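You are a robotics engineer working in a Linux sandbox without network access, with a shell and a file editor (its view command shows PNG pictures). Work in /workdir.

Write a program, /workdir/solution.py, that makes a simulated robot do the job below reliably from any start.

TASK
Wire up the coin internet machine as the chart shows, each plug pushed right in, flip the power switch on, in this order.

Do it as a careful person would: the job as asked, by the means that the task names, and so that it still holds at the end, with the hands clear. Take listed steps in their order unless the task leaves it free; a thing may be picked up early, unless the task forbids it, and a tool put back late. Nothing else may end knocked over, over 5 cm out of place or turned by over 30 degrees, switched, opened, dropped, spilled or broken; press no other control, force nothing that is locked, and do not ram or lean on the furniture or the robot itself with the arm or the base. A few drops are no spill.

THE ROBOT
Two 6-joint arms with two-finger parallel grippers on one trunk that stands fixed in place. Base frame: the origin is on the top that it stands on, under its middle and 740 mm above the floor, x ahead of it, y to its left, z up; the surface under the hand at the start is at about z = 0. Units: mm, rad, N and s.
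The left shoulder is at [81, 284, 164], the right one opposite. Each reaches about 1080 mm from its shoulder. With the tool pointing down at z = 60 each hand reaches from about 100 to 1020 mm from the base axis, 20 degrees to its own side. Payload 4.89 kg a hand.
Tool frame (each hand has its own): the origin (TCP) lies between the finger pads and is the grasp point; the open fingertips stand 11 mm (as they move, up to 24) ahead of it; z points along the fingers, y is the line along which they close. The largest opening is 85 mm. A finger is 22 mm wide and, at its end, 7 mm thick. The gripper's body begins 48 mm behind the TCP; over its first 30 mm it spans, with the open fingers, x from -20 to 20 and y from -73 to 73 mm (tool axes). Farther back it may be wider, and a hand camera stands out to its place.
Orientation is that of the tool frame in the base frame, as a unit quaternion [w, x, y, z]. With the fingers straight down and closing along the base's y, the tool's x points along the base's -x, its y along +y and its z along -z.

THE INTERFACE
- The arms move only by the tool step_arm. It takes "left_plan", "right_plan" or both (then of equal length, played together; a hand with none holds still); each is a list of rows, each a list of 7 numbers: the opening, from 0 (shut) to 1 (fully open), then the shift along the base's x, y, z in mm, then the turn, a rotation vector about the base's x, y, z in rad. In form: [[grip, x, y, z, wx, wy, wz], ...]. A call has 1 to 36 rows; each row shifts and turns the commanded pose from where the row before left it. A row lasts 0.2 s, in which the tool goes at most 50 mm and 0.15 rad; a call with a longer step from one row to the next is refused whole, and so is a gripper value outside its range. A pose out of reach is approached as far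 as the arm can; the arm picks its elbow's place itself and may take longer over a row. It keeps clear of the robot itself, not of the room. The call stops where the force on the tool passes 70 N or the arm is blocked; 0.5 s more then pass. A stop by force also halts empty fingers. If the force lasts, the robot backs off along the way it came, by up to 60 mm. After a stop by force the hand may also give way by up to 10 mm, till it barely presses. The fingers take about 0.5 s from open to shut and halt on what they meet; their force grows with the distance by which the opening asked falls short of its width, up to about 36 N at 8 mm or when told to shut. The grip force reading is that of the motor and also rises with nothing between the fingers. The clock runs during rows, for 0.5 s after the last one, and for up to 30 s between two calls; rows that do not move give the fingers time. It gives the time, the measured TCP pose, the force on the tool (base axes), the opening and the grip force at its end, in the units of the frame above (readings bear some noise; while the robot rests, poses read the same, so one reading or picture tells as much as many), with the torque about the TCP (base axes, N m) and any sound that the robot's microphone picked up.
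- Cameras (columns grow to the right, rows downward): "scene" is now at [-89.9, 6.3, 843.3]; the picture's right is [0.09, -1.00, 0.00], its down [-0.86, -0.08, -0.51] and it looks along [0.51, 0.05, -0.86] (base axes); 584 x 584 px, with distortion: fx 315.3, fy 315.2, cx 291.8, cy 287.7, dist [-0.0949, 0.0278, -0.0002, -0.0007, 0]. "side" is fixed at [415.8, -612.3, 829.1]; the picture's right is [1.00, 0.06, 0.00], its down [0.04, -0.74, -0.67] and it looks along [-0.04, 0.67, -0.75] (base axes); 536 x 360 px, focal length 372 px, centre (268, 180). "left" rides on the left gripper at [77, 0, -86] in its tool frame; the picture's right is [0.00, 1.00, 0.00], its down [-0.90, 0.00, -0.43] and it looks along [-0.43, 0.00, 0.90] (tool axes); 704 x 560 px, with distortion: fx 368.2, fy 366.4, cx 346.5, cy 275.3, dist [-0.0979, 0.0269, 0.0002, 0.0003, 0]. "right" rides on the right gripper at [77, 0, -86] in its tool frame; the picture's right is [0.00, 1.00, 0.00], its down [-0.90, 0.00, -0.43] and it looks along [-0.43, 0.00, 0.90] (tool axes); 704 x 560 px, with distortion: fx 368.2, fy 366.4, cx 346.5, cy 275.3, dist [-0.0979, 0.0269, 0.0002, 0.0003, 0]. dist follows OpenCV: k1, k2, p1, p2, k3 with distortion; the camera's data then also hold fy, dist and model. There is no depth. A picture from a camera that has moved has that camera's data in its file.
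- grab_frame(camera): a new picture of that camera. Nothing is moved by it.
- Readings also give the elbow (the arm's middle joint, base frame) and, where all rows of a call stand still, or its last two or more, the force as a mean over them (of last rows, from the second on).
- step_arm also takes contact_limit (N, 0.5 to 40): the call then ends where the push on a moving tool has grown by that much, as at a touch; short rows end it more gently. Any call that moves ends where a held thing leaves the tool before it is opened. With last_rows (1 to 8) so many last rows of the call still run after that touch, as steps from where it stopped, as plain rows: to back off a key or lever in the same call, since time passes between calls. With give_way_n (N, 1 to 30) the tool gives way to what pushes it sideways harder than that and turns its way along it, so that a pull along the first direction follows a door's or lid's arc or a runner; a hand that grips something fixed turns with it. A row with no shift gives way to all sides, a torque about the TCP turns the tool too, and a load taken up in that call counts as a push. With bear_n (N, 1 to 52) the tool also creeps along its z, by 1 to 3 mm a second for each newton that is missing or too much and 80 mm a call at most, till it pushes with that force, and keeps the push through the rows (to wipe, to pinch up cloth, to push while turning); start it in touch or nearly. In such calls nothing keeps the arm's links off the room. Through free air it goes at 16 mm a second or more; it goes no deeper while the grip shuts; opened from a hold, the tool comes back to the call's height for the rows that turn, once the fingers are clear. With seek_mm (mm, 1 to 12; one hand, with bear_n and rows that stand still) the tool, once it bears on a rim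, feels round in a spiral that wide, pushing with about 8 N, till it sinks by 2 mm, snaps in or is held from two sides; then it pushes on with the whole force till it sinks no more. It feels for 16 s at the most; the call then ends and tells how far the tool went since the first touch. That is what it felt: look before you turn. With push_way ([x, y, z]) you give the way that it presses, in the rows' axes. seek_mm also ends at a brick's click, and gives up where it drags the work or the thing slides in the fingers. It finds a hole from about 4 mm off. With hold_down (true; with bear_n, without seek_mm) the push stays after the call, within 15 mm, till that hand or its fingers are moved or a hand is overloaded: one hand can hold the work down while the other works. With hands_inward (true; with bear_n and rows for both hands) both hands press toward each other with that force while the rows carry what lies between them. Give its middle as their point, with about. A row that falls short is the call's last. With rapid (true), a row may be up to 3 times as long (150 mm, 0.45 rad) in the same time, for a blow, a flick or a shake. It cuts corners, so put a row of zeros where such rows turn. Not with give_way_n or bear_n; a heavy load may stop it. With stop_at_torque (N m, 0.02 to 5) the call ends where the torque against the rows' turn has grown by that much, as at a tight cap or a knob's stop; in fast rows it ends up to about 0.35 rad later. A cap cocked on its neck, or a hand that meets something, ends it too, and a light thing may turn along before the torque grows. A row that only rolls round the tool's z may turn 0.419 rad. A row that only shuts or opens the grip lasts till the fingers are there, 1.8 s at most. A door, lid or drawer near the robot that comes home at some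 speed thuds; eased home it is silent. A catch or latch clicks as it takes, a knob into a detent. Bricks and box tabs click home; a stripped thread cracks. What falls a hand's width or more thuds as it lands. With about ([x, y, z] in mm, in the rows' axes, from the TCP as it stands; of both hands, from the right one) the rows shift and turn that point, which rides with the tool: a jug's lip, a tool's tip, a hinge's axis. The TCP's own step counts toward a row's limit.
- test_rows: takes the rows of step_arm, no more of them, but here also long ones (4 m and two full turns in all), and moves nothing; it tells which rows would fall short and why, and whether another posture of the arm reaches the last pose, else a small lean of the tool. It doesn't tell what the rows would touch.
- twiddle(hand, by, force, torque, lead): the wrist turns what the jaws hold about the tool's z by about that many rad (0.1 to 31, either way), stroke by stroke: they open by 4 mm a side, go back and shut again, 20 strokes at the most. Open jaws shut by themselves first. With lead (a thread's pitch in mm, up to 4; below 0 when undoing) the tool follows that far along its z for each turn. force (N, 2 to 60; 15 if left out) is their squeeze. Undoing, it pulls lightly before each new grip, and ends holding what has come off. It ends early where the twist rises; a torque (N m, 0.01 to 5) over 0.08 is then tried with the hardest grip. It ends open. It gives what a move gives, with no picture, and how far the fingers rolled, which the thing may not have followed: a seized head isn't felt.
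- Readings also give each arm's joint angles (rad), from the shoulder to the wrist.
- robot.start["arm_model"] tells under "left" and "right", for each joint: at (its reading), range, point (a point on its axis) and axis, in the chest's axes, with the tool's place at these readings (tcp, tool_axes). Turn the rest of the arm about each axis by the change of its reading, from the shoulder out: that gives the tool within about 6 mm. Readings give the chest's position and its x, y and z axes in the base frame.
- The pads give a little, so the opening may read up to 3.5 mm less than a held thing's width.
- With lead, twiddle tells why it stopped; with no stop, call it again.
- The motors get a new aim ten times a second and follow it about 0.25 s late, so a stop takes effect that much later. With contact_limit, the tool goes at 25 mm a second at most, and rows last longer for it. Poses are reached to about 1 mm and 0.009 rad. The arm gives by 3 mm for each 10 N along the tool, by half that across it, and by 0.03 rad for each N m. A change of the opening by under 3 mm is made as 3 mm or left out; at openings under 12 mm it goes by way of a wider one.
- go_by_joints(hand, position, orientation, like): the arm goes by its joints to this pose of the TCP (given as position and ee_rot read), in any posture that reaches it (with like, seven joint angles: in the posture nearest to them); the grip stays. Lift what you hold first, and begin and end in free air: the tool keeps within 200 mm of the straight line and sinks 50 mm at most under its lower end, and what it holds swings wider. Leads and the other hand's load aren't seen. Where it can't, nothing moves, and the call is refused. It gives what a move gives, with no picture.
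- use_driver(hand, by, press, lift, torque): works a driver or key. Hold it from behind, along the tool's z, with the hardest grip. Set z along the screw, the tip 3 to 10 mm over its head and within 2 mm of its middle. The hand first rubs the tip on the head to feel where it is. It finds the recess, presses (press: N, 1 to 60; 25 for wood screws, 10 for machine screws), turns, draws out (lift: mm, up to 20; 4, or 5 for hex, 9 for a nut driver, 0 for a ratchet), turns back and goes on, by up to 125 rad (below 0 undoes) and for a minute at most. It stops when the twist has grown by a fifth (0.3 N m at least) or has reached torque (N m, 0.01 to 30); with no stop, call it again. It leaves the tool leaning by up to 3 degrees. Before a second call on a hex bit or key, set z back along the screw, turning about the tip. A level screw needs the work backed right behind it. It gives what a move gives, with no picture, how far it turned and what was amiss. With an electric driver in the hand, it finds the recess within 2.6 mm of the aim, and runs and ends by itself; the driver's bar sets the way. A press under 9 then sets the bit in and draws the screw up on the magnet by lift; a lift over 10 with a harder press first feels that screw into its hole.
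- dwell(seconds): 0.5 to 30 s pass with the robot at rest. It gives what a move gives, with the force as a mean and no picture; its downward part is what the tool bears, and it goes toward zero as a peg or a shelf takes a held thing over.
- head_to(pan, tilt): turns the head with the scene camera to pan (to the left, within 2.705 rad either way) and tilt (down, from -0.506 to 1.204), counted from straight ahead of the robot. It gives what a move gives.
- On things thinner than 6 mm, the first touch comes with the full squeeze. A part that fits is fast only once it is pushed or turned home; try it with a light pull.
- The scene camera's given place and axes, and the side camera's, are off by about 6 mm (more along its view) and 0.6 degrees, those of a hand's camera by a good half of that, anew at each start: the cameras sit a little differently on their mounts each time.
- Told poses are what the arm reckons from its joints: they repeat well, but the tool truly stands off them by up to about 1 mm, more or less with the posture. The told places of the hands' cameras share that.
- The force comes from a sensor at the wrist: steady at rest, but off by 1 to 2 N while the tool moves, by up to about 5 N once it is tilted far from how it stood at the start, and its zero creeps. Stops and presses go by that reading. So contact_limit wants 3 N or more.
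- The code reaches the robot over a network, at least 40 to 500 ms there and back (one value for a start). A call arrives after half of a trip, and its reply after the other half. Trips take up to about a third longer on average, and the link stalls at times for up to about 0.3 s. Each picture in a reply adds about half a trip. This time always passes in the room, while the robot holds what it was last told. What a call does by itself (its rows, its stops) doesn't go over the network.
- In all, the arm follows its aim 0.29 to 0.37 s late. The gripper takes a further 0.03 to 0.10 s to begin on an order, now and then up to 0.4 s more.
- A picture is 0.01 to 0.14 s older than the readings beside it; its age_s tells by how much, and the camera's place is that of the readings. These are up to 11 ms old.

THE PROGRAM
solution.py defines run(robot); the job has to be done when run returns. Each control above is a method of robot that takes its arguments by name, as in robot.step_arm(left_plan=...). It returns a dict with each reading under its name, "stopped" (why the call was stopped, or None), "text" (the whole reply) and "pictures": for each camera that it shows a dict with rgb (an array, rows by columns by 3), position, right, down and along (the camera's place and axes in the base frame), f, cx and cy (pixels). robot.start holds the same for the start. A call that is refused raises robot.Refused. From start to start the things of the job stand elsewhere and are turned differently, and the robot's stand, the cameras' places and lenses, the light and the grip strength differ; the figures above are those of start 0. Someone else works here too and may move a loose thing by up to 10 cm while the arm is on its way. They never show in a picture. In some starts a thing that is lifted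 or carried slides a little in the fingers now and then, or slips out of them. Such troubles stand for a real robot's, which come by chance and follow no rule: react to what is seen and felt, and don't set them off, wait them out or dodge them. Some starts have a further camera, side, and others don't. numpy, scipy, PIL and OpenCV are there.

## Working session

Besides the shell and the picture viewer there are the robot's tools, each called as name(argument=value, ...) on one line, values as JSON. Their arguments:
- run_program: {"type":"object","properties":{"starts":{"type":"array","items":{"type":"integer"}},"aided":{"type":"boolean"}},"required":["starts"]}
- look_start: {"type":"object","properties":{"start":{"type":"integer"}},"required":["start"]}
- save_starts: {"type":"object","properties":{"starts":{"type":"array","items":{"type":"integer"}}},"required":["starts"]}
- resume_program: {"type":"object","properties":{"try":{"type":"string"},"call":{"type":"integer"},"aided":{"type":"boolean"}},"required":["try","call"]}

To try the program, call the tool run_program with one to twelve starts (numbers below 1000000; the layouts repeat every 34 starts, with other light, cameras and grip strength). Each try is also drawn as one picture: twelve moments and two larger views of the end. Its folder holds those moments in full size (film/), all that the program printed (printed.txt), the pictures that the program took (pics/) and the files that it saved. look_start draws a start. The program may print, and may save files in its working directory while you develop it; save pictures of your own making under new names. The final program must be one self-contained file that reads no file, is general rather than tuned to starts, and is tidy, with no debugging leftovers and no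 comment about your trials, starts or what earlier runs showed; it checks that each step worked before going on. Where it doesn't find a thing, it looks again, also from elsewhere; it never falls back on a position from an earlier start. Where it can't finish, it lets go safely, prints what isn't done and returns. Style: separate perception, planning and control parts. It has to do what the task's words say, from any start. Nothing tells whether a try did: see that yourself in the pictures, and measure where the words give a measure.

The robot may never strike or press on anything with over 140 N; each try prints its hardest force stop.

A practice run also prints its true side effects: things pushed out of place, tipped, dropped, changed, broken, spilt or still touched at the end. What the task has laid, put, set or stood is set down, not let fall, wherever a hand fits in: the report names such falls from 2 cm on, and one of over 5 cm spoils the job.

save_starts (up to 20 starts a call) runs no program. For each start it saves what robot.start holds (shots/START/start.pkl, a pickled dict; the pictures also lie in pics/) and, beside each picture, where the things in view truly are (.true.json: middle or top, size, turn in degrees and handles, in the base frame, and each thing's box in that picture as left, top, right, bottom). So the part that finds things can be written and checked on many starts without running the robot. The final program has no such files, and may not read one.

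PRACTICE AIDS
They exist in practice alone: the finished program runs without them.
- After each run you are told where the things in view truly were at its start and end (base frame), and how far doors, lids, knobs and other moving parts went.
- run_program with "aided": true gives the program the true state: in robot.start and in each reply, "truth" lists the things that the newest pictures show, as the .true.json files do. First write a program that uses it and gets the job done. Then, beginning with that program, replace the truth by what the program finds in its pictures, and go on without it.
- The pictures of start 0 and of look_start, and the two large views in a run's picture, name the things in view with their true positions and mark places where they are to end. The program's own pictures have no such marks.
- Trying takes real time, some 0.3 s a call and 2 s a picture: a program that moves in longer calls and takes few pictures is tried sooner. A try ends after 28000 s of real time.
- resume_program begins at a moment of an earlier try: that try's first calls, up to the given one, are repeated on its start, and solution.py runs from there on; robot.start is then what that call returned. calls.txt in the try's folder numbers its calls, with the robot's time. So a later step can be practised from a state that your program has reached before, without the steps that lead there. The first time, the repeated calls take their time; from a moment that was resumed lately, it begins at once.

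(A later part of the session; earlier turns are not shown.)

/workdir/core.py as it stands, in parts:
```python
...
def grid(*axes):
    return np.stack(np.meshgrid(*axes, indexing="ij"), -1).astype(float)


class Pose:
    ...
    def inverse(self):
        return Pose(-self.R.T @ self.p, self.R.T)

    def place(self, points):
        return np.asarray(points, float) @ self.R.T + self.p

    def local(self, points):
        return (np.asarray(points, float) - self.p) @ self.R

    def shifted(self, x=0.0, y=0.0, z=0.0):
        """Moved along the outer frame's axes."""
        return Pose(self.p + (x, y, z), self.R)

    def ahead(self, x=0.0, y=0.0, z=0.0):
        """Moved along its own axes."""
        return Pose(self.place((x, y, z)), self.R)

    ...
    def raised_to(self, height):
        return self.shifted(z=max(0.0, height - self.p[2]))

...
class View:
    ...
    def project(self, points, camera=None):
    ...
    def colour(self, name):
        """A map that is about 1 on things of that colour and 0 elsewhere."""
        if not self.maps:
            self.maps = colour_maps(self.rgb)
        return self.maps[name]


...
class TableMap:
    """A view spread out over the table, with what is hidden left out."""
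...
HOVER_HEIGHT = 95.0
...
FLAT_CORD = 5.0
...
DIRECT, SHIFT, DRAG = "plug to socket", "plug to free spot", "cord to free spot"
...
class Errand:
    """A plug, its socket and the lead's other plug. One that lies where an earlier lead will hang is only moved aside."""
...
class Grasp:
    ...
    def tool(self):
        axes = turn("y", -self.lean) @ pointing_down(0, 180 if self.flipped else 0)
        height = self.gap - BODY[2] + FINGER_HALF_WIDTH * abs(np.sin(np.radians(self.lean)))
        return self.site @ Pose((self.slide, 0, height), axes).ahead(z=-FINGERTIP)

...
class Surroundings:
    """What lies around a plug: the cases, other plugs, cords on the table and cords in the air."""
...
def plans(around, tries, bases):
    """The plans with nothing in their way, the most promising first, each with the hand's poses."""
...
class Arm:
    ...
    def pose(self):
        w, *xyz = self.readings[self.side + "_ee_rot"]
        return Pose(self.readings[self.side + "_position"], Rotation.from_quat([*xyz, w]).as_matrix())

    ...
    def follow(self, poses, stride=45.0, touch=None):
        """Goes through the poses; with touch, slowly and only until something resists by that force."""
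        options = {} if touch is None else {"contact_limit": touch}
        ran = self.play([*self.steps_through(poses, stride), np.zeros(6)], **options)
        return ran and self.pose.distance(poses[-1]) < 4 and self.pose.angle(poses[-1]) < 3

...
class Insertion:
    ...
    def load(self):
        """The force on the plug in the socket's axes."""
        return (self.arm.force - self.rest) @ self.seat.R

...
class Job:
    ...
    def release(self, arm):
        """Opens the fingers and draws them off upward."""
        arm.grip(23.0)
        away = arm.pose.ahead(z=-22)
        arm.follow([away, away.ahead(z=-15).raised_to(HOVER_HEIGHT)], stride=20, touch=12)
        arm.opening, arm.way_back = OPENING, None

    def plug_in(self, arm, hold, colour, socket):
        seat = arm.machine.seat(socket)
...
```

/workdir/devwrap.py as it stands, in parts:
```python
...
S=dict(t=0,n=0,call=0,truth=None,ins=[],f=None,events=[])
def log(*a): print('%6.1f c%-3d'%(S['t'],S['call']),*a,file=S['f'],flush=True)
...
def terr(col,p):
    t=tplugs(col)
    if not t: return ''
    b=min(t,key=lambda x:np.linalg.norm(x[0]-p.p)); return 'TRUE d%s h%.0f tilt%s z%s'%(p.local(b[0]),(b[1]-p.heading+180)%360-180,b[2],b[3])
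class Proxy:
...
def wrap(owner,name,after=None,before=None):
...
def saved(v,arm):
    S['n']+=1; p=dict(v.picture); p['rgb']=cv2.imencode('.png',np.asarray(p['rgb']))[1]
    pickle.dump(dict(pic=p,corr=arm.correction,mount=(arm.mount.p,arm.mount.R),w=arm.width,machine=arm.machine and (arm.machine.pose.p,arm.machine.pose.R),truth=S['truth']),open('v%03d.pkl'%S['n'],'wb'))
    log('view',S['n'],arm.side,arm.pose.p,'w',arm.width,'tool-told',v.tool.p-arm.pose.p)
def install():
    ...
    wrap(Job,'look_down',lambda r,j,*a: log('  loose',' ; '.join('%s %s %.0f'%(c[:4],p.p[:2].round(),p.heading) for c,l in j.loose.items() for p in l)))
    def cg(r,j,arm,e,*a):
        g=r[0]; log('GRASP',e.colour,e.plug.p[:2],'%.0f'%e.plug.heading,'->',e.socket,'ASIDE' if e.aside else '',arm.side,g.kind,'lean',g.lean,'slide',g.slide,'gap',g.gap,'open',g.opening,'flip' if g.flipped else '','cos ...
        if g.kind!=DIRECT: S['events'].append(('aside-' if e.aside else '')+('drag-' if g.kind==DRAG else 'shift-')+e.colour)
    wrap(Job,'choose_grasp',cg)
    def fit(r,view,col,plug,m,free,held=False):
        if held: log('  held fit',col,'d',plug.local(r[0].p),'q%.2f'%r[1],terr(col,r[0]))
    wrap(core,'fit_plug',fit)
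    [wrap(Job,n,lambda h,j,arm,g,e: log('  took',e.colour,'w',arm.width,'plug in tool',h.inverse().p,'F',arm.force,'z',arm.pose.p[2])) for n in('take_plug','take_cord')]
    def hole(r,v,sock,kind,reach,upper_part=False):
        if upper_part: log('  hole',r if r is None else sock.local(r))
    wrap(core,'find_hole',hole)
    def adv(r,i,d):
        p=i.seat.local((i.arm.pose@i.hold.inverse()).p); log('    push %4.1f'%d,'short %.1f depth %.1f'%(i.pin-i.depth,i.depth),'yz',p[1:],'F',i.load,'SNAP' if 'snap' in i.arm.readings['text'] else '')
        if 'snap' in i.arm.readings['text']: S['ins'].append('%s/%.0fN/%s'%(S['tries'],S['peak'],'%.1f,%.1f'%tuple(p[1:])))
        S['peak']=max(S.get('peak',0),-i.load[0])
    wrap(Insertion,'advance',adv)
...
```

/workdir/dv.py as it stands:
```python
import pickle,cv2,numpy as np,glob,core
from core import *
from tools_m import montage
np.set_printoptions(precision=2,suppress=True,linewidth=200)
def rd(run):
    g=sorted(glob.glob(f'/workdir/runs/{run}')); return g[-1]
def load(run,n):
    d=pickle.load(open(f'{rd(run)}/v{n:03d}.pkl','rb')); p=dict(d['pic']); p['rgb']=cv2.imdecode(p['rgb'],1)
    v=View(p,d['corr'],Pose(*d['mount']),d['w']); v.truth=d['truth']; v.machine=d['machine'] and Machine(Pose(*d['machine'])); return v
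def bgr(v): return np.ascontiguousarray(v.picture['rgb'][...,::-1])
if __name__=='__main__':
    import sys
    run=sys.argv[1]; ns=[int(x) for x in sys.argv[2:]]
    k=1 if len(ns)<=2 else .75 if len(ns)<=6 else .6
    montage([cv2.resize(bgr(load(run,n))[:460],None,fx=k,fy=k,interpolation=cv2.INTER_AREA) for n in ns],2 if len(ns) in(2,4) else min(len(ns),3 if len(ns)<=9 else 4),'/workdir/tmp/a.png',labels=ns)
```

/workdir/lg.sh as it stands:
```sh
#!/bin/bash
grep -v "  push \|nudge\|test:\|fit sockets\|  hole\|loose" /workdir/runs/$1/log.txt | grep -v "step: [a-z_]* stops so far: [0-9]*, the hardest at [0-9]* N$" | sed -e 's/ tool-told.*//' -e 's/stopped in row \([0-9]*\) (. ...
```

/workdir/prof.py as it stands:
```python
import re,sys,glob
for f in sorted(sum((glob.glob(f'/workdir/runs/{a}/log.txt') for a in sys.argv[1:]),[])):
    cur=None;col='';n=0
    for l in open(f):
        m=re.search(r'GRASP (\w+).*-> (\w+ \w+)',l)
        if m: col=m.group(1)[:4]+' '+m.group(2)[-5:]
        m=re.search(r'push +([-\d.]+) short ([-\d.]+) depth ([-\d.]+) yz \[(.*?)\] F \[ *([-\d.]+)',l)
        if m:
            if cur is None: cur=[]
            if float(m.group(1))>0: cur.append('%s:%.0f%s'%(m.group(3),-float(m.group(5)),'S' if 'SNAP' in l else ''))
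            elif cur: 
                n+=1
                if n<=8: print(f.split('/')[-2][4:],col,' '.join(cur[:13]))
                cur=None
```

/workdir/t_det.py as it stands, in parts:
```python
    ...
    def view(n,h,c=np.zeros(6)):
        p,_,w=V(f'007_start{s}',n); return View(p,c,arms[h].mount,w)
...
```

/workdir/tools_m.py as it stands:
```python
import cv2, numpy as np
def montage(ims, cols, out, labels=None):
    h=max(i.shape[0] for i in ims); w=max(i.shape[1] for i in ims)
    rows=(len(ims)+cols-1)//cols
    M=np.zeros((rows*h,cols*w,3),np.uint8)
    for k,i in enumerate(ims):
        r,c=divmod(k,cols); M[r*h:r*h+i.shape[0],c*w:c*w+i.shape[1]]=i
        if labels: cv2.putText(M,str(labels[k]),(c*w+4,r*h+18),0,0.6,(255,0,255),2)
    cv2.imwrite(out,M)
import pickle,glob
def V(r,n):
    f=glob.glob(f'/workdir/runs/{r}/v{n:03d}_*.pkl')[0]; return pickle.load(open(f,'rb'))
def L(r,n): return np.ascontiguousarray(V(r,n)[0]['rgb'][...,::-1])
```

```bash
cd /workdir && python - <<'EOF'
s=open('devwrap.py').read()
i=s.index("    def cg(r,j,arm,e,*a):"); j=s.index("    def fit(r,view")
s=s[:i]+'''    def pre(j,arm,a,tries):
        e=a.errand; P=lambda p: p and (p.p,p.R)
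        pickle.dump(dict(n=S['n'],main=a.view.number,colour=e.colour,plug=P(e.plug),socket=e.socket,mate=P(e.mate),aside=e.aside,loose=[P(p) for p in a.neighbours],seated=dict(j.seated),tries=dict(tries)),open('s%03d.pkl'%a.view.number,'wb'))
        log('  around v%d'%a.view.number,e.colour,e.socket,'z %.1f pitch %.0f'%(a.plug.p[2],np.degrees(np.arcsin(a.plug.R[2,0]))),'COVERED' if a.covered else '','course',len(a.course),terr(e.colour,a.plug))
    def cg(r,j,arm,a,*_):
        p=r[0]; g=p.grasp; e=a.errand
        log('GRASP v%d'%a.view.number,e.colour,e.plug.p[:2].round(),'%.0f'%e.plug.heading,'->',e.socket,'ASIDE' if e.aside else '',arm.side,g.kind,'l%g s%.0f g%g o%g'%(g.lean,g.slide,g.gap,g.opening),'flip' if g.flipped else '','cost %.1f h%.0f'%(p.cost,p.height),'site %s'%a.place.local(g.site.p)[:2].round() if g.kind==DRAG else '','spot %s %.0f'%(p.spot.p[:2].round(),p.spot.heading) if g.kind!=DIRECT else '')
        if g.kind!=DIRECT: S['events'].append(('aside-' if e.aside else '')+('drag-' if g.kind==DRAG else 'shift-')+e.colour[:4])
    wrap(Job,'choose_plan',cg,pre)
    def played(r,arm,*a,**k):
        if not r: log('   stop at',arm.side,arm.pose.p,'h%.0f'%arm.pose.heading,'F',arm.force,k)
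    wrap(Arm,'play',played)
    wrap(Arm,'grip',lambda r,arm,o: log('    grip',o,'w',arm.width,'F',arm.force))
'''+s[j:]
s=s.replace("lambda h,j,arm,g,e: log('  took',e.colour,'w',arm.width,'plug in tool',h.inverse().p,","lambda h,j,arm,g,e: log('  took w',arm.width,'in tool',arm.pose.local(h.p),")
s=s.replace("S['n']+=1; p=dict","S['n']+=1; v.number=S['n']; p=dict")
open('devwrap.py','w').write(s)
s=open('lg.sh').read().replace('"  push \\|','"  push \\|  grip \\|  view \\|[0-9] view \\|').replace("s/site \\[0. 0.\\] //; s/spot None //","s/stops so far[^|]*| //")
open('lg.sh','w').write(s)
s=open('core.py').read()
a='''        away = arm.pose.ahead(z=-22)
        arm.follow([away, away.ahead(z=-15).raised_to(HOVER_HEIGHT)], stride=20, touch=12)
'''
b='''        away = arm.pose.ahead(z=-22)
        clear = away.ahead(z=-15).raised_to(HOVER_HEIGHT)
        if not arm.follow([away, clear], stride=20, touch=12):
            arm.follow([clear.shifted(*-15 * self.machine.pose.R[:, 0])], stride=20, touch=20)
'''
assert a in s; open('core.py','w').write(s.replace(a,b))
EOF
cat lg.sh; cat > sv.py <<'EOF'
"""offline: rebuild Surroundings and draw it.  python sv.py RUN:n,n ..."""
from dv import *
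import sys,time
from collections import Counter
BASES=[np.array([60,420.]),np.array([60,-420.])]
def around(run,n):
    d=pickle.load(open(f'{rd(run)}/s{n:03d}.pkl','rb')); P=lambda p:p and Pose(*p)
    v=load(run,n); t=TableMap(v,v.machine); e=Errand(d['colour'],P(d['plug']),d['socket'],P(d['mate']),d['aside'])
    a=Surroundings(e,t,[load(run,k) for k in range(n+1,d['n']+1)],[P(p) for p in d['loose']],d['seated']); a.tries=Counter(d['tries']); a.table=t
    return a
def draw(a,k=.8,show=True):
    c=np.array([300,a.plug.p[1],3.]); X=np.arange(150,-170,-k); Y=np.arange(230,-230,-k)
    px=a.view.project(grid(X,Y,[0])[:,:,0]+c).astype(np.float32); im=cv2.remap(bgr(a.view),px[...,0],px[...,1],cv2.INTER_CUBIC)
    f=lambda p:(int((230-(p[1]-c[1]))/k),int((150-(p[0]-c[0]))/k))
    if show:
        lut=cv2.applyColorMap(np.arange(256,dtype=np.uint8)[None],cv2.COLORMAP_JET)[0]
        for p in np.vstack([a.others,a.own])[::2]:
            cv2.circle(im,f(p),1,(0,0,0) if p[2]<=FLAT_CORD else tuple(map(int,lut[int(np.clip(p[2]*6,0,255))])),-1)
    for p in a.course[1::2]: cv2.circle(im,f(p.p),3,(255,255,255),1)
    cv2.polylines(im,[np.array([f(p) for p in a.plug.place([(-14,-8,0),(14,-8,0),(26,0,0),(14,8,0),(-14,8,0)])])],True,(255,0,255),1)
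    for i,(p,poses) in enumerate(itertools.islice(plans(a,a.tries,BASES),1)):
        g=p.grasp
        for s in(1,-1): cv2.polylines(im,[np.array([f(q) for q in g.tool.place([(x,s*y,24) for x,y in((-11,g.opening/2),(11,g.opening/2),(11,g.opening/2+7),(-11,g.opening/2+7))])])],True,(0,0,0),1)
        cv2.arrowedLine(im,f(p.spot.place((-14,0,0))),f(p.spot.place((14,0,0))),(255,0,255),2)
        cv2.putText(im,'%s l%d g%g c%.1f h%.0f%s'%({DIRECT:'DIRECT',SHIFT:'SHIFT',DRAG:'DRAG'}[g.kind],g.lean,g.gap,p.cost,p.height,' aside'*a.errand.aside),(90,18),0,.55,(255,0,255),2)
    return im
if __name__=='__main__':
    ims=[];lab=[]; show='-n' not in sys.argv
    for r,ns in (x.split(':') for x in sys.argv[1:] if x!='-n'):
        for n in ns.split(','): ims.append(draw(around(r,int(n)),show=show)); lab.append(r.split('start')[1]+':'+n)
    montage(ims,2 if len(ims) in(2,4) else min(3,len(ims)),'/workdir/tmp/a.png',labels=lab)
EOF
cat > ev.sh <<'EOF'
#!/bin/bash
# compact event list of a run
/workdir/lg.sh $1 300 | grep "GRASP\|PRINT\|around\|Error\|limit at\|stop at" | sed -e 's/^ *[0-9.]* c//' -e 's/GRASP //; s/PRINT Trying again:/  !!/; s/  */ /g; s/{.contact_limit.: /lim /' | cut -c1-${2:-150}
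EOF
chmod +x ev.sh
```

```text
#!/bin/bash
grep -v "  push \|  grip \|  view \|[0-9] view \|nudge\|test:\|fit sockets\|  hole\|loose" /workdir/runs/$1/log.txt | grep -v "step: [a-z_]* stops so far: [0-9]*, the hardest at [0-9]* N$" | sed -e 's/ tool-told.*//' -e 's/stopped in row \([0-9]*\) (.* hand): the force on the tool changed by as much.*/touch row \1/' -e 's/plug to socket/DIRECT/; s/plug to free spot/SHIFT/; s/cord to free spot/DRAG/; s/stops so far[^|]*| //' | cut -c1-${2:-190}
```

run_program(starts=[0,14], aided=true)

```text
start 0: the program ran to its end; ended at 771 s after 567 calls; force stops 0; side effects: none; picture: runs/014_start0/film.png
truly, at the start (base frame, mm): grey lead middle [276.0, 329.0, 3.0]; grey plug middle [389.0, 346.0, 7.0], turned -116.0 degrees; grey plug middle [331.0, 229.0, 7.0], turned -116.0 degrees; red lead middle [204.0, 242.0, 4.0]; red plug middle [287.0, 322.0, 7.0], turned -83.0 degrees; red plug middle [303.0, 183.0, 7.0], turned -83.0 degrees; yellow lead middle [234.0, 67.0, 3.0]; yellow plug middle [373.0, 176.0, 7.0], turned -106.0 degrees; yellow plug middle [307.0, -54.0, 7.0], turned -106.0 degrees; green lead middle [240.0, -209.0, 3.0]; green plug middle [335.0, -111.0, 7.0], turned -88.0 degrees; green plug middle [341.0, -301.0, 7.0], turned -88.0 degrees; power switch middle [463.0, -7.0, 100.0], turned to -25.0 degrees (shut -25.0, open 25.0); wiring chart middle [667.0, 67.0, 163.0], turned -89.0 degrees
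truly, at the end (base frame, mm): grey lead middle [326.0, 298.0, 22.0]; grey plug middle [416.0, 340.0, 40.0], turned -90.0 degrees; grey plug middle [416.0, 240.0, 40.0], turned -90.0 degrees; red lead middle [324.0, 112.0, 24.0]; red plug middle [414.0, 185.0, 40.0], turned -90.0 degrees; red plug middle [414.0, 40.0, 40.0], turned -90.0 degrees; yellow lead middle [324.0, -33.0, 17.0]; yellow plug middle [415.0, 130.0, 40.0], turned -90.0 degrees; yellow plug middle [415.0, -160.0, 40.0], turned -91.0 degrees; green lead middle [331.0, -142.0, 21.0]; green plug middle [413.0, -15.0, 39.0], turned -90.0 degrees; green plug middle [414.0, -270.0, 40.0], turned -90.0 degrees; power switch middle [463.0, -23.0, 100.0], turned to 24.9 degrees (shut -25.0, open 25.0)
truly, parts that move: power switch turns from -25 (shut) to 25 (open) degrees: -25 at the start, -25 to 24.9 on the way, 24.9 at the end
t=770 real=865 drag-grey | blocked | aside-shift-yell | drag-red | the fingers meet something beside the plug. | The machine is wired up and switched on.

start 14: the program ran to its end; ended at 856 s after 940 calls; force stops 0; side effects: none; picture: runs/014_start14/film.png
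truly, at the start (base frame, mm): grey lead middle [203.0, 297.0, 4.0]; grey plug middle [309.0, 336.0, 7.0], turned -105.0 degrees; grey plug middle [276.0, 210.0, 7.0], turned -105.0 degrees; red lead middle [211.0, 206.0, 3.0]; red plug middle [304.0, 274.0, 7.0], turned -91.0 degrees; red plug middle [302.0, 134.0, 7.0], turned -91.0 degrees; yellow lead middle [209.0, -55.0, 3.0]; yellow plug middle [297.0, 77.0, 7.0], turned -83.0 degrees; yellow plug middle [328.0, -161.0, 7.0], turned -83.0 degrees; green lead middle [131.0, -196.0, 4.0]; green plug middle [262.0, -150.0, 7.0], turned -114.0 degrees; green plug middle [179.0, -322.0, 7.0], turned -114.0 degrees; power switch middle [463.0, -57.0, 100.0], turned to -25.0 degrees (shut -25.0, open 25.0); wiring chart middle [665.0, 78.0, 163.0], turned -90.0 degrees
truly, at the end (base frame, mm): grey lead middle [324.0, 240.0, 23.0]; grey plug middle [416.0, 290.0, 40.0], turned -90.0 degrees; grey plug middle [416.0, 190.0, 40.0], turned -90.0 degrees; red lead middle [323.0, 60.0, 29.0]; red plug middle [413.0, 135.0, 41.0], turned -90.0 degrees; red plug middle [413.0, -10.0, 40.0], turned -90.0 degrees; yellow lead middle [325.0, -67.0, 15.0]; yellow plug middle [415.0, 80.0, 40.0], turned -90.0 degrees; yellow plug middle [415.0, -210.0, 40.0], turned -91.0 degrees; green lead middle [330.0, -190.0, 24.0]; green plug middle [414.0, -65.0, 40.0], turned -90.0 degrees; green plug middle [414.0, -320.0, 40.0], turned -90.0 degrees; power switch middle [463.0, -73.0, 100.0], turned to 24.9 degrees (shut -25.0, open 25.0)
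truly, parts that move: power switch turns from -25 (shut) to 25 (open) degrees: -25 at the start, -25 to 24.9 on the way, 24.9 at the end
t=856 real=1033 blocked | shift-grey | drag-red | aside-shift-yell | drag-gree | drag-gree | blocked | blocked | the green plug does not go into router POWER. | The machine is wired up and switched on.
```

```bash
cd /workdir && ./ev.sh 014_start0 && echo && ./ev.sh 014_start14 && python prof.py 014_start0 | cut -c1-150 | head -4; python prof.py 014_start14 | cut -c1-150
```

```text
45 around v11 grey coin PULSE z 7.2 pitch 2 course 26 TRUE d[ 1.2 1.6 -0.2] h1 tilt90 z[0.0, 14.0]
135 v11 grey [386. 346.] -26 -> coin PULSE left DRAG l0 s0 g-1.5 o22 cost 11.4 h14 site [-35. -1.] spot [331. 328.] 23
139 stop at left [353.7 360.8 24.4] h-26 F [0.7 0. 0.6] lim 5}
155 around v15 grey coin PULSE z 8.2 pitch -1 course 26 TRUE d[ 2. 1.3 -1.1] h1 tilt90 z[0.0, 14.0]
161 v15 grey [367. 330.] -7 -> coin PULSE left DIRECT l10 s-2 g1.8 o28 cost 0.5 h42 
200 around v21 grey timer COIN z 8.1 pitch 2 course 22 TRUE d[ 0.4 1.3 -1.1] h0 tilt90 z[0.0, 14.0]
206 v21 grey [327. 230.] -23 -> timer COIN left DIRECT l10 s-2 g1.8 o28 cost 0.5 h42 
258 around v28 yellow timer NET z 6.7 pitch 0 course 31 TRUE d[0.9 0.1 0.3] h-0 tilt90 z[0.0, 14.0]
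259 v28 yellow [370. 177.] -15 -> timer NET ASIDE left SHIFT l0 s0 g1.8 o28 cost 5.7 h14 spot [363. 126.] -20
279 around v32 red supply 5 V z 7.1 pitch 2 course 31 TRUE d[ 0.6 0.4 -0.1] h0 tilt90 z[0.0, 14.0]
280 v32 red [302. 182.] 7 -> supply 5 V left DIRECT l15 s-2 g1.8 o28 cost 0.0 h42 
320 around v38 red timer POWER z 7.8 pitch 1 course 31 TRUE d[ 1.2 -0.3 -0.8] h0 tilt89 z[0.0, 15.0]
321 v38 red [304. 292.] 64 -> timer POWER left DRAG l0 s0 g-1.5 o22 cost 12.8 h18 site [-36. -1.] spot [292. 159.] 94
325 stop at left [290.8 259.5 27.7] h71 F [ 0.6 -0.4 3.3] lim 5}
327 !! the fingers meet something beside the plug.
336 around v42 red timer POWER z 8.5 pitch -0 course 31 TRUE d[ 1. -0.6 -1.5] h0 tilt89 z[0.0, 15.0]
337 v42 red [304. 289.] 66 -> timer POWER left DIRECT l15 s-2 g1.8 o28 cost 16.0 h54 
381 around v49 yellow timer NET z 6.5 pitch 0 course 30 TRUE d[0.9 1.2 0.5] h0 tilt90 z[0.0, 14.0]
382 v49 yellow [362. 125.] -28 -> timer NET left DIRECT l15 s-2 g1.8 o28 cost 0.0 h42 
422 around v55 yellow router LAN z 6.9 pitch -2 course 31 TRUE d[1.2 0.5 0.1] h0 tilt90 z[0.0, 14.0]
423 v55 yellow [303. -55.] -10 -> router LAN right DIRECT l15 s-2 g1.8 o28 cost 0.0 h42 
465 around v62 green supply 12 V z 6.6 pitch -3 course 23 TRUE d[0.4 0.3 0.4] h-0 tilt90 z[0.0, 14.0]
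466 v62 green [ 334. -112.] 2 -> supply 12 V right DIRECT l15 s-2 g1.8 o28 cost 0.0 h42 
504 around v68 green router POWER z 6.5 pitch -1 course 29 TRUE d[0.3 0.9 0.5] h0 tilt90 z[0.0, 14.0]
505 v68 green [ 342. -297.] -42 -> router POWER right DIRECT l15 s-2 g1.8 o28 cost 0.0 h42 
567 PRINT The machine is wired up and switched on.

40 around v10 grey timer COIN z 6.9 pitch 3 course 17 TRUE d[0.4 0.4 0.1] h1 tilt90 z[0.0, 14.0]
46 v10 grey [273. 210.] -16 -> timer COIN left DIRECT l10 s-2 g1.8 o28 cost 0.5 h42 
92 around v16 grey coin PULSE z 7.0 pitch 1 course 16 TRUE d[ 1.3 1. -0. ] h-1 tilt90 z[0.0, 14.0]
120 v16 grey [310. 333.] 25 -> coin PULSE left SHIFT l0 s0 g1.8 o28 cost 5.5 h14 spot [372. 293.] 0
140 around v20 grey coin PULSE z 6.7 pitch -0 course 22 TRUE d[1.3 0.9 0.3] h0 tilt90 z[0.0, 14.0]
141 v20 grey [372. 292.] 0 -> coin PULSE left DIRECT l15 s-2 g1.8 o28 cost 0.0 h42 
182 around v27 red supply 5 V z 6.0 pitch 2 course 31 TRUE d[-0.4 0.3 1. ] h0 tilt90 z[0.0, 14.0]
183 v27 red [302. 134.] -1 -> supply 5 V left DIRECT l15 s-2 g1.8 o28 cost 0.0 h42 
219 around v33 red timer POWER z 5.9 pitch 5 course 29 TRUE d[ 0.7 -0.1 1.1] h0 tilt90 z[0.0, 14.0]
220 v33 red [309. 233.] 66 -> timer POWER left DRAG l0 s0 g-1.5 o22 cost 13.5 h39 site [-62. 2.] spot [334. 58.] 101
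224 stop at left [282.5 176.3 24.5] h59 F [0. 0.1 1.3] lim 5}
243 around v38 yellow timer NET z 6.0 pitch -1 course 30 TRUE d[0.3 1.2 1. ] h-0 tilt90 z[0.0, 14.0]
244 v38 yellow [322. 13.] -22 -> timer NET ASIDE left SHIFT l0 s0 g1.8 o28 cost 7.7 h14 spot [348. 43.] -2
264 around v42 red timer POWER z 5.4 pitch 2 course 31 TRUE d[0.5 1. 1.6] h-0 tilt90 z[0.0, 14.0]
265 v42 red [345. 123.] 50 -> timer POWER left DIRECT l15 s-2 g1.8 o28 cost 0.0 h42 
307 around v49 yellow timer NET z 6.1 pitch -1 course 29 TRUE d[-0.1 0.9 0.9] h0 tilt90 z[0.0, 14.0]
308 v49 yellow [346. 42.] -2 -> timer NET left DIRECT l15 s-2 g1.8 o28 cost 0.0 h42 
348 around v55 yellow router LAN z 7.4 pitch -2 course 30 TRUE d[ 0.6 1.2 -0.4] h-0 tilt90 z[0.0, 14.0]
349 v55 yellow [ 326. -163.] 6 -> router LAN right DIRECT l15 s-2 g1.8 o28 cost 0.0 h42 
391 around v62 green supply 12 V z 6.8 pitch -1 course 29 TRUE d[0. 1.9 0.2] h-1 tilt90 z[0.0, 14.0]
392 v62 green [ 325. -176.] -21 -> supply 12 V right DRAG l0 s0 g-1.5 o22 cost 13.0 h34 site [-48. 0.] spot [ 215. -133.] -28
396 stop at right [ 280.8 -157.9 26.9] h-28 F [-0.4 -0.3 1.6] lim 5}
412 around v66 green supply 12 V z 6.7 pitch -1 course 28 TRUE d[-0.2 1.4 0.3] h0 tilt90 z[0.0, 14.0]
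413 v66 green [ 259. -151.] -20 -> supply 12 V right DIRECT l15 s-2 g1.8 o28 cost 0.0 h42 
451 around v72 green router POWER z 7.4 pitch -11 course 31 TRUE d[-0.9 -0.5 -0.6] h4 tilt90 z[0.0, 14.0]
806 v72 green [ 185. -318.] -89 -> router POWER right DRAG l15 s0 g-1.5 o22 cost 16.9 h26 site [-48. -4.] spot [ 278. -181.] -134
810 stop at right [ 182.7 -262.4 26.2] h-89 F [0. 0.2 0.1] lim 5}
826 around v76 green router POWER z 6.8 pitch 7 course 30 TRUE d[-1. 0.3 0.3] h-1 tilt90 z[0.0, 14.0]
827 v76 green [ 279. -228.] -76 -> router POWER right DIRECT l15 s-2 g1.8 o28 cost 2.3 h42 
868 stop at right [ 368.2 -300.7 31.1] h0 F [ 0.2 0.2 -0.2] lim 4}
870 !! the green plug does not go into router POWER.
879 around v82 green router POWER z 7.4 pitch 1 course 31 TRUE d[-1.1 1. -0.4] h1 tilt89 z[0.0, 15.0]
880 v82 green [ 381. -283.] -28 -> router POWER right DIRECT l15 s-2 g1.8 o28 cost 4.5 h42 
940 PRINT The machine is wired up and switched on.
start0 v15 PULSE 0.9:1 2.0:3 3.0:6 5.4:6 6.6:7 7.0:10 7.9:15 8.8:20 12.1:16S 12.9:18 12.9:26 12.9:30
start0 v21  COIN -0.6:4 -0.7:9 -0.6:17
start0 v21  COIN 0.2:2 1.8:4 3.0:8 4.2:12 6.7:10 7.6:13 8.0:18 7.9:23 8.6:28 9.2:31 9.2:35 13.0:30S 13.3:35
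start0 v32 ply 5 0.7:3 1.4:5 2.5:10 2.8:13 4.1:16 4.7:20 5.2:23 5.5:26 9.2:23S 9.3:28 9.3:33 10.3:37 12.1:38
start14 v10  COIN 0.7:3 1.2:9 1.1:15
start14 v10  COIN 1.1:-0 3.0:2 3.9:6 4.6:9 7.1:7 7.2:14 7.8:19 8.2:22 8.3:30 8.4:35 8.5:38 14.5:25S 14.6:31
start14 v20 PULSE 0.9:0 2.6:1 3.5:4 4.5:8 7.6:6 8.3:9 8.6:12 9.2:17 10.0:23 13.7:16S 14.3:22 14.3:27 14.4:34
start14 v27 ply 5 0.9:1 1.9:3 2.9:6 4.3:8 5.0:11 6.0:16 6.3:20 10.3:16S 10.3:24 10.2:30
start14 v42 POWER 0.8:0 2.5:2 3.9:4 5.3:7 6.4:11 8.8:10 10.6:10S 11.0:14 11.0:22 11.1:28
start14 v49 r NET 0.7:0 2.8:-0 3.8:3 4.9:7 7.4:4 8.2:8 8.7:14 9.7:16 9.8:18 14.1:13S 14.2:18 14.2:25 14.3:31
start14 v55 r LAN 1.0:0 1.9:4 3.0:6 5.0:6 5.2:13 6.1:16 7.4:18 9.3:17 9.5:22 11.7:22S 11.8:27 11.9:33 11.9:40
start14 v66 ly 12 1.0:-0 2.4:2 3.6:6 4.2:8 5.5:12 5.9:14 6.6:18 9.5:15S 11.1:16 11.1:24 11.1:31
```

```bash
cd /workdir && sed -n '/around v11/,/GRASP v11/p' runs/014_start0/log.txt | grep test: | sed 's/.*test: //' | sed 's/[0-9]\+/N/g' | sort | uniq -c | sort -rn | cut -c1-200 | head -4; sed -n '/around v72/,/GRASP v72/p' runs/014_start14/log.txt | grep test: | sed 's/.*test: //' | sed 's/[0-9]\+/N/g' | sort | uniq -c | sort -rn | cut -c1-200 | head -4; time python sv.py 014_start0:11,32,38 014_start14:33,62,72
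```

```text
     13 left_ left hand would fall short: row N, N, N, N, N, N, N, N, N (row N: the arm would meet the robot's body; short by N.N mm and N.N rad; no clear posture reaches the last 
     12 left_ left hand would fall short: row N, N, N, N, N, N, N, N (row N: the arm would meet the robot's body; short by N.N mm and N.N rad; no clear posture reaches the last pose
      6 left_ left hand would fall short: row N, N, N, N, N, N, N, N, N (row N: the arm would meet the robot's body; short by N.N mm and N.N rad; another posture of the arm reaches 
      6 left_ left hand would fall short: row N, N, N, N, N, N, N, N (row N: the arm would meet the robot's body; short by N.N mm and N.N rad; another posture of the arm reaches the
     35 right right hand would fall short: row N, N (row N: the arm would meet the robot's body; short by N.N mm and N.N rad; another posture of the arm reaches the last pose)
     29 right right hand would fall short: row N, N, N, N, N, N, N (row N: the arm would meet the robot's body; short by N.N mm and N.N rad; another posture of the arm reaches the l
     27 right right hand would fall short: row N, N, N, N, N (row N: the arm would meet the robot's body; short by N.N mm and N.N rad; another posture of the arm reaches the last pose
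     26 right right hand would fall short: row N, N, N, N, N, N, N, N (row N: the arm would meet the robot's body; short by N.N mm and N.N rad; another posture of the arm reaches th
real	0m5.173s
user	0m6.600s
sys	0m0.177s
```

View /workdir/tmp/a.png

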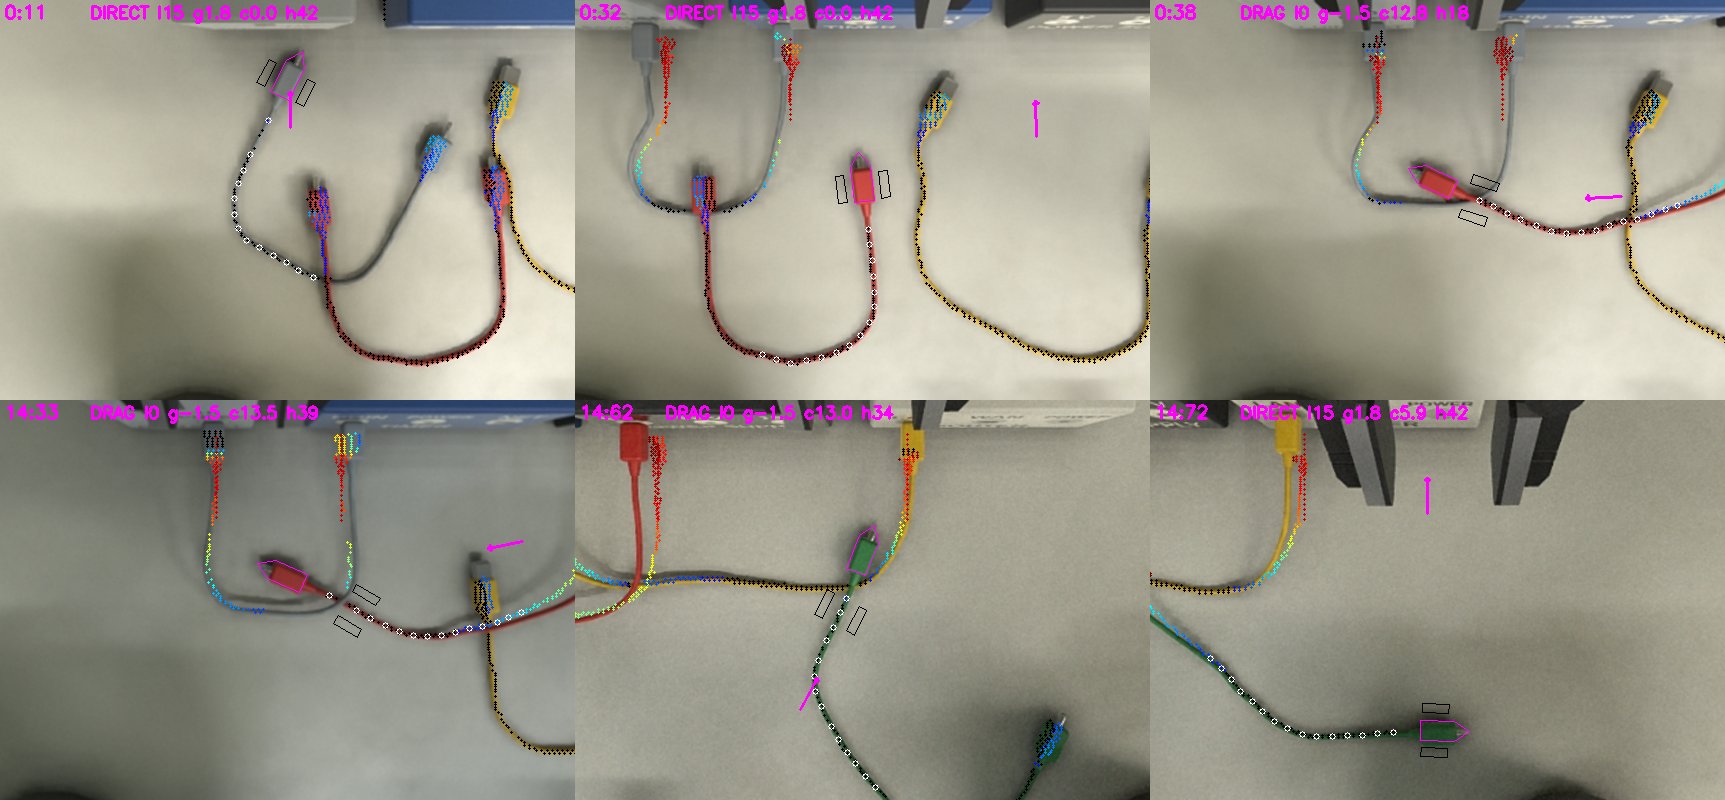

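```bash
cd /workdir && cat > t_grey.py <<'EOF'
from dv import *
def ridges(image):
    """Thin bright lines of any direction."""
    best=np.zeros_like(image)
    x,y=np.moveaxis(grid(*[np.arange(-7,8)]*2),-1,0)
    for a in np.radians(np.arange(0,180,15)):
        u,v=x*np.cos(a)+y*np.sin(a),y*np.cos(a)-x*np.sin(a)
        sides=[]
        core_=np.exp(-(u/3.5)**2/2-(v/.6)**2/2); 
        mid=cv2.filter2D(image,-1,np.float32(core_/core_.sum()))
        for s in(1,-1):
            k=np.exp(-(u/3.5)**2/2-((v-3*s)/.8)**2/2); sides.append(cv2.filter2D(image,-1,np.float32(k/k.sum())))
        best=np.maximum(best,mid-np.maximum(*sides))
    return best
if __name__=='__main__':
    ims=[]
    for run,n in(('014_start0',38),('014_start14',33),('010_start4',22),('010_start12',27),('010_start21',27),('010_start28',22),('010_start25',20),('010_start9',33)):
        v=load(run,n); t=TableMap(v,v.machine); y0=v.machine.pose.p[1]+290
        sl=(slice(int((220-90)/2),int((430-90)/2)),slice(int((y0-130+660)/2),int((y0+130+660)/2)))
        px=v.project(t.points[sl]).astype(np.float32); rgb=cv2.remap(bgr(v),px[...,0],px[...,1],cv2.INTER_LINEAR)
        g=lambda a:cv2.cvtColor(np.uint8(np.clip(a[sl]*255,0,255)),cv2.COLOR_GRAY2BGR)
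        r=ridges(t.images['grey'])
        ims.append(cv2.resize(np.hstack([rgb,g(t.leads['grey']),g(r*1.5)])[::-1,::-1],None,fx=2,fy=2,interpolation=cv2.INTER_NEAREST))
    montage(ims,2,'tmp/a.png')
EOF
python t_grey.py
```

```text
(no output)
```

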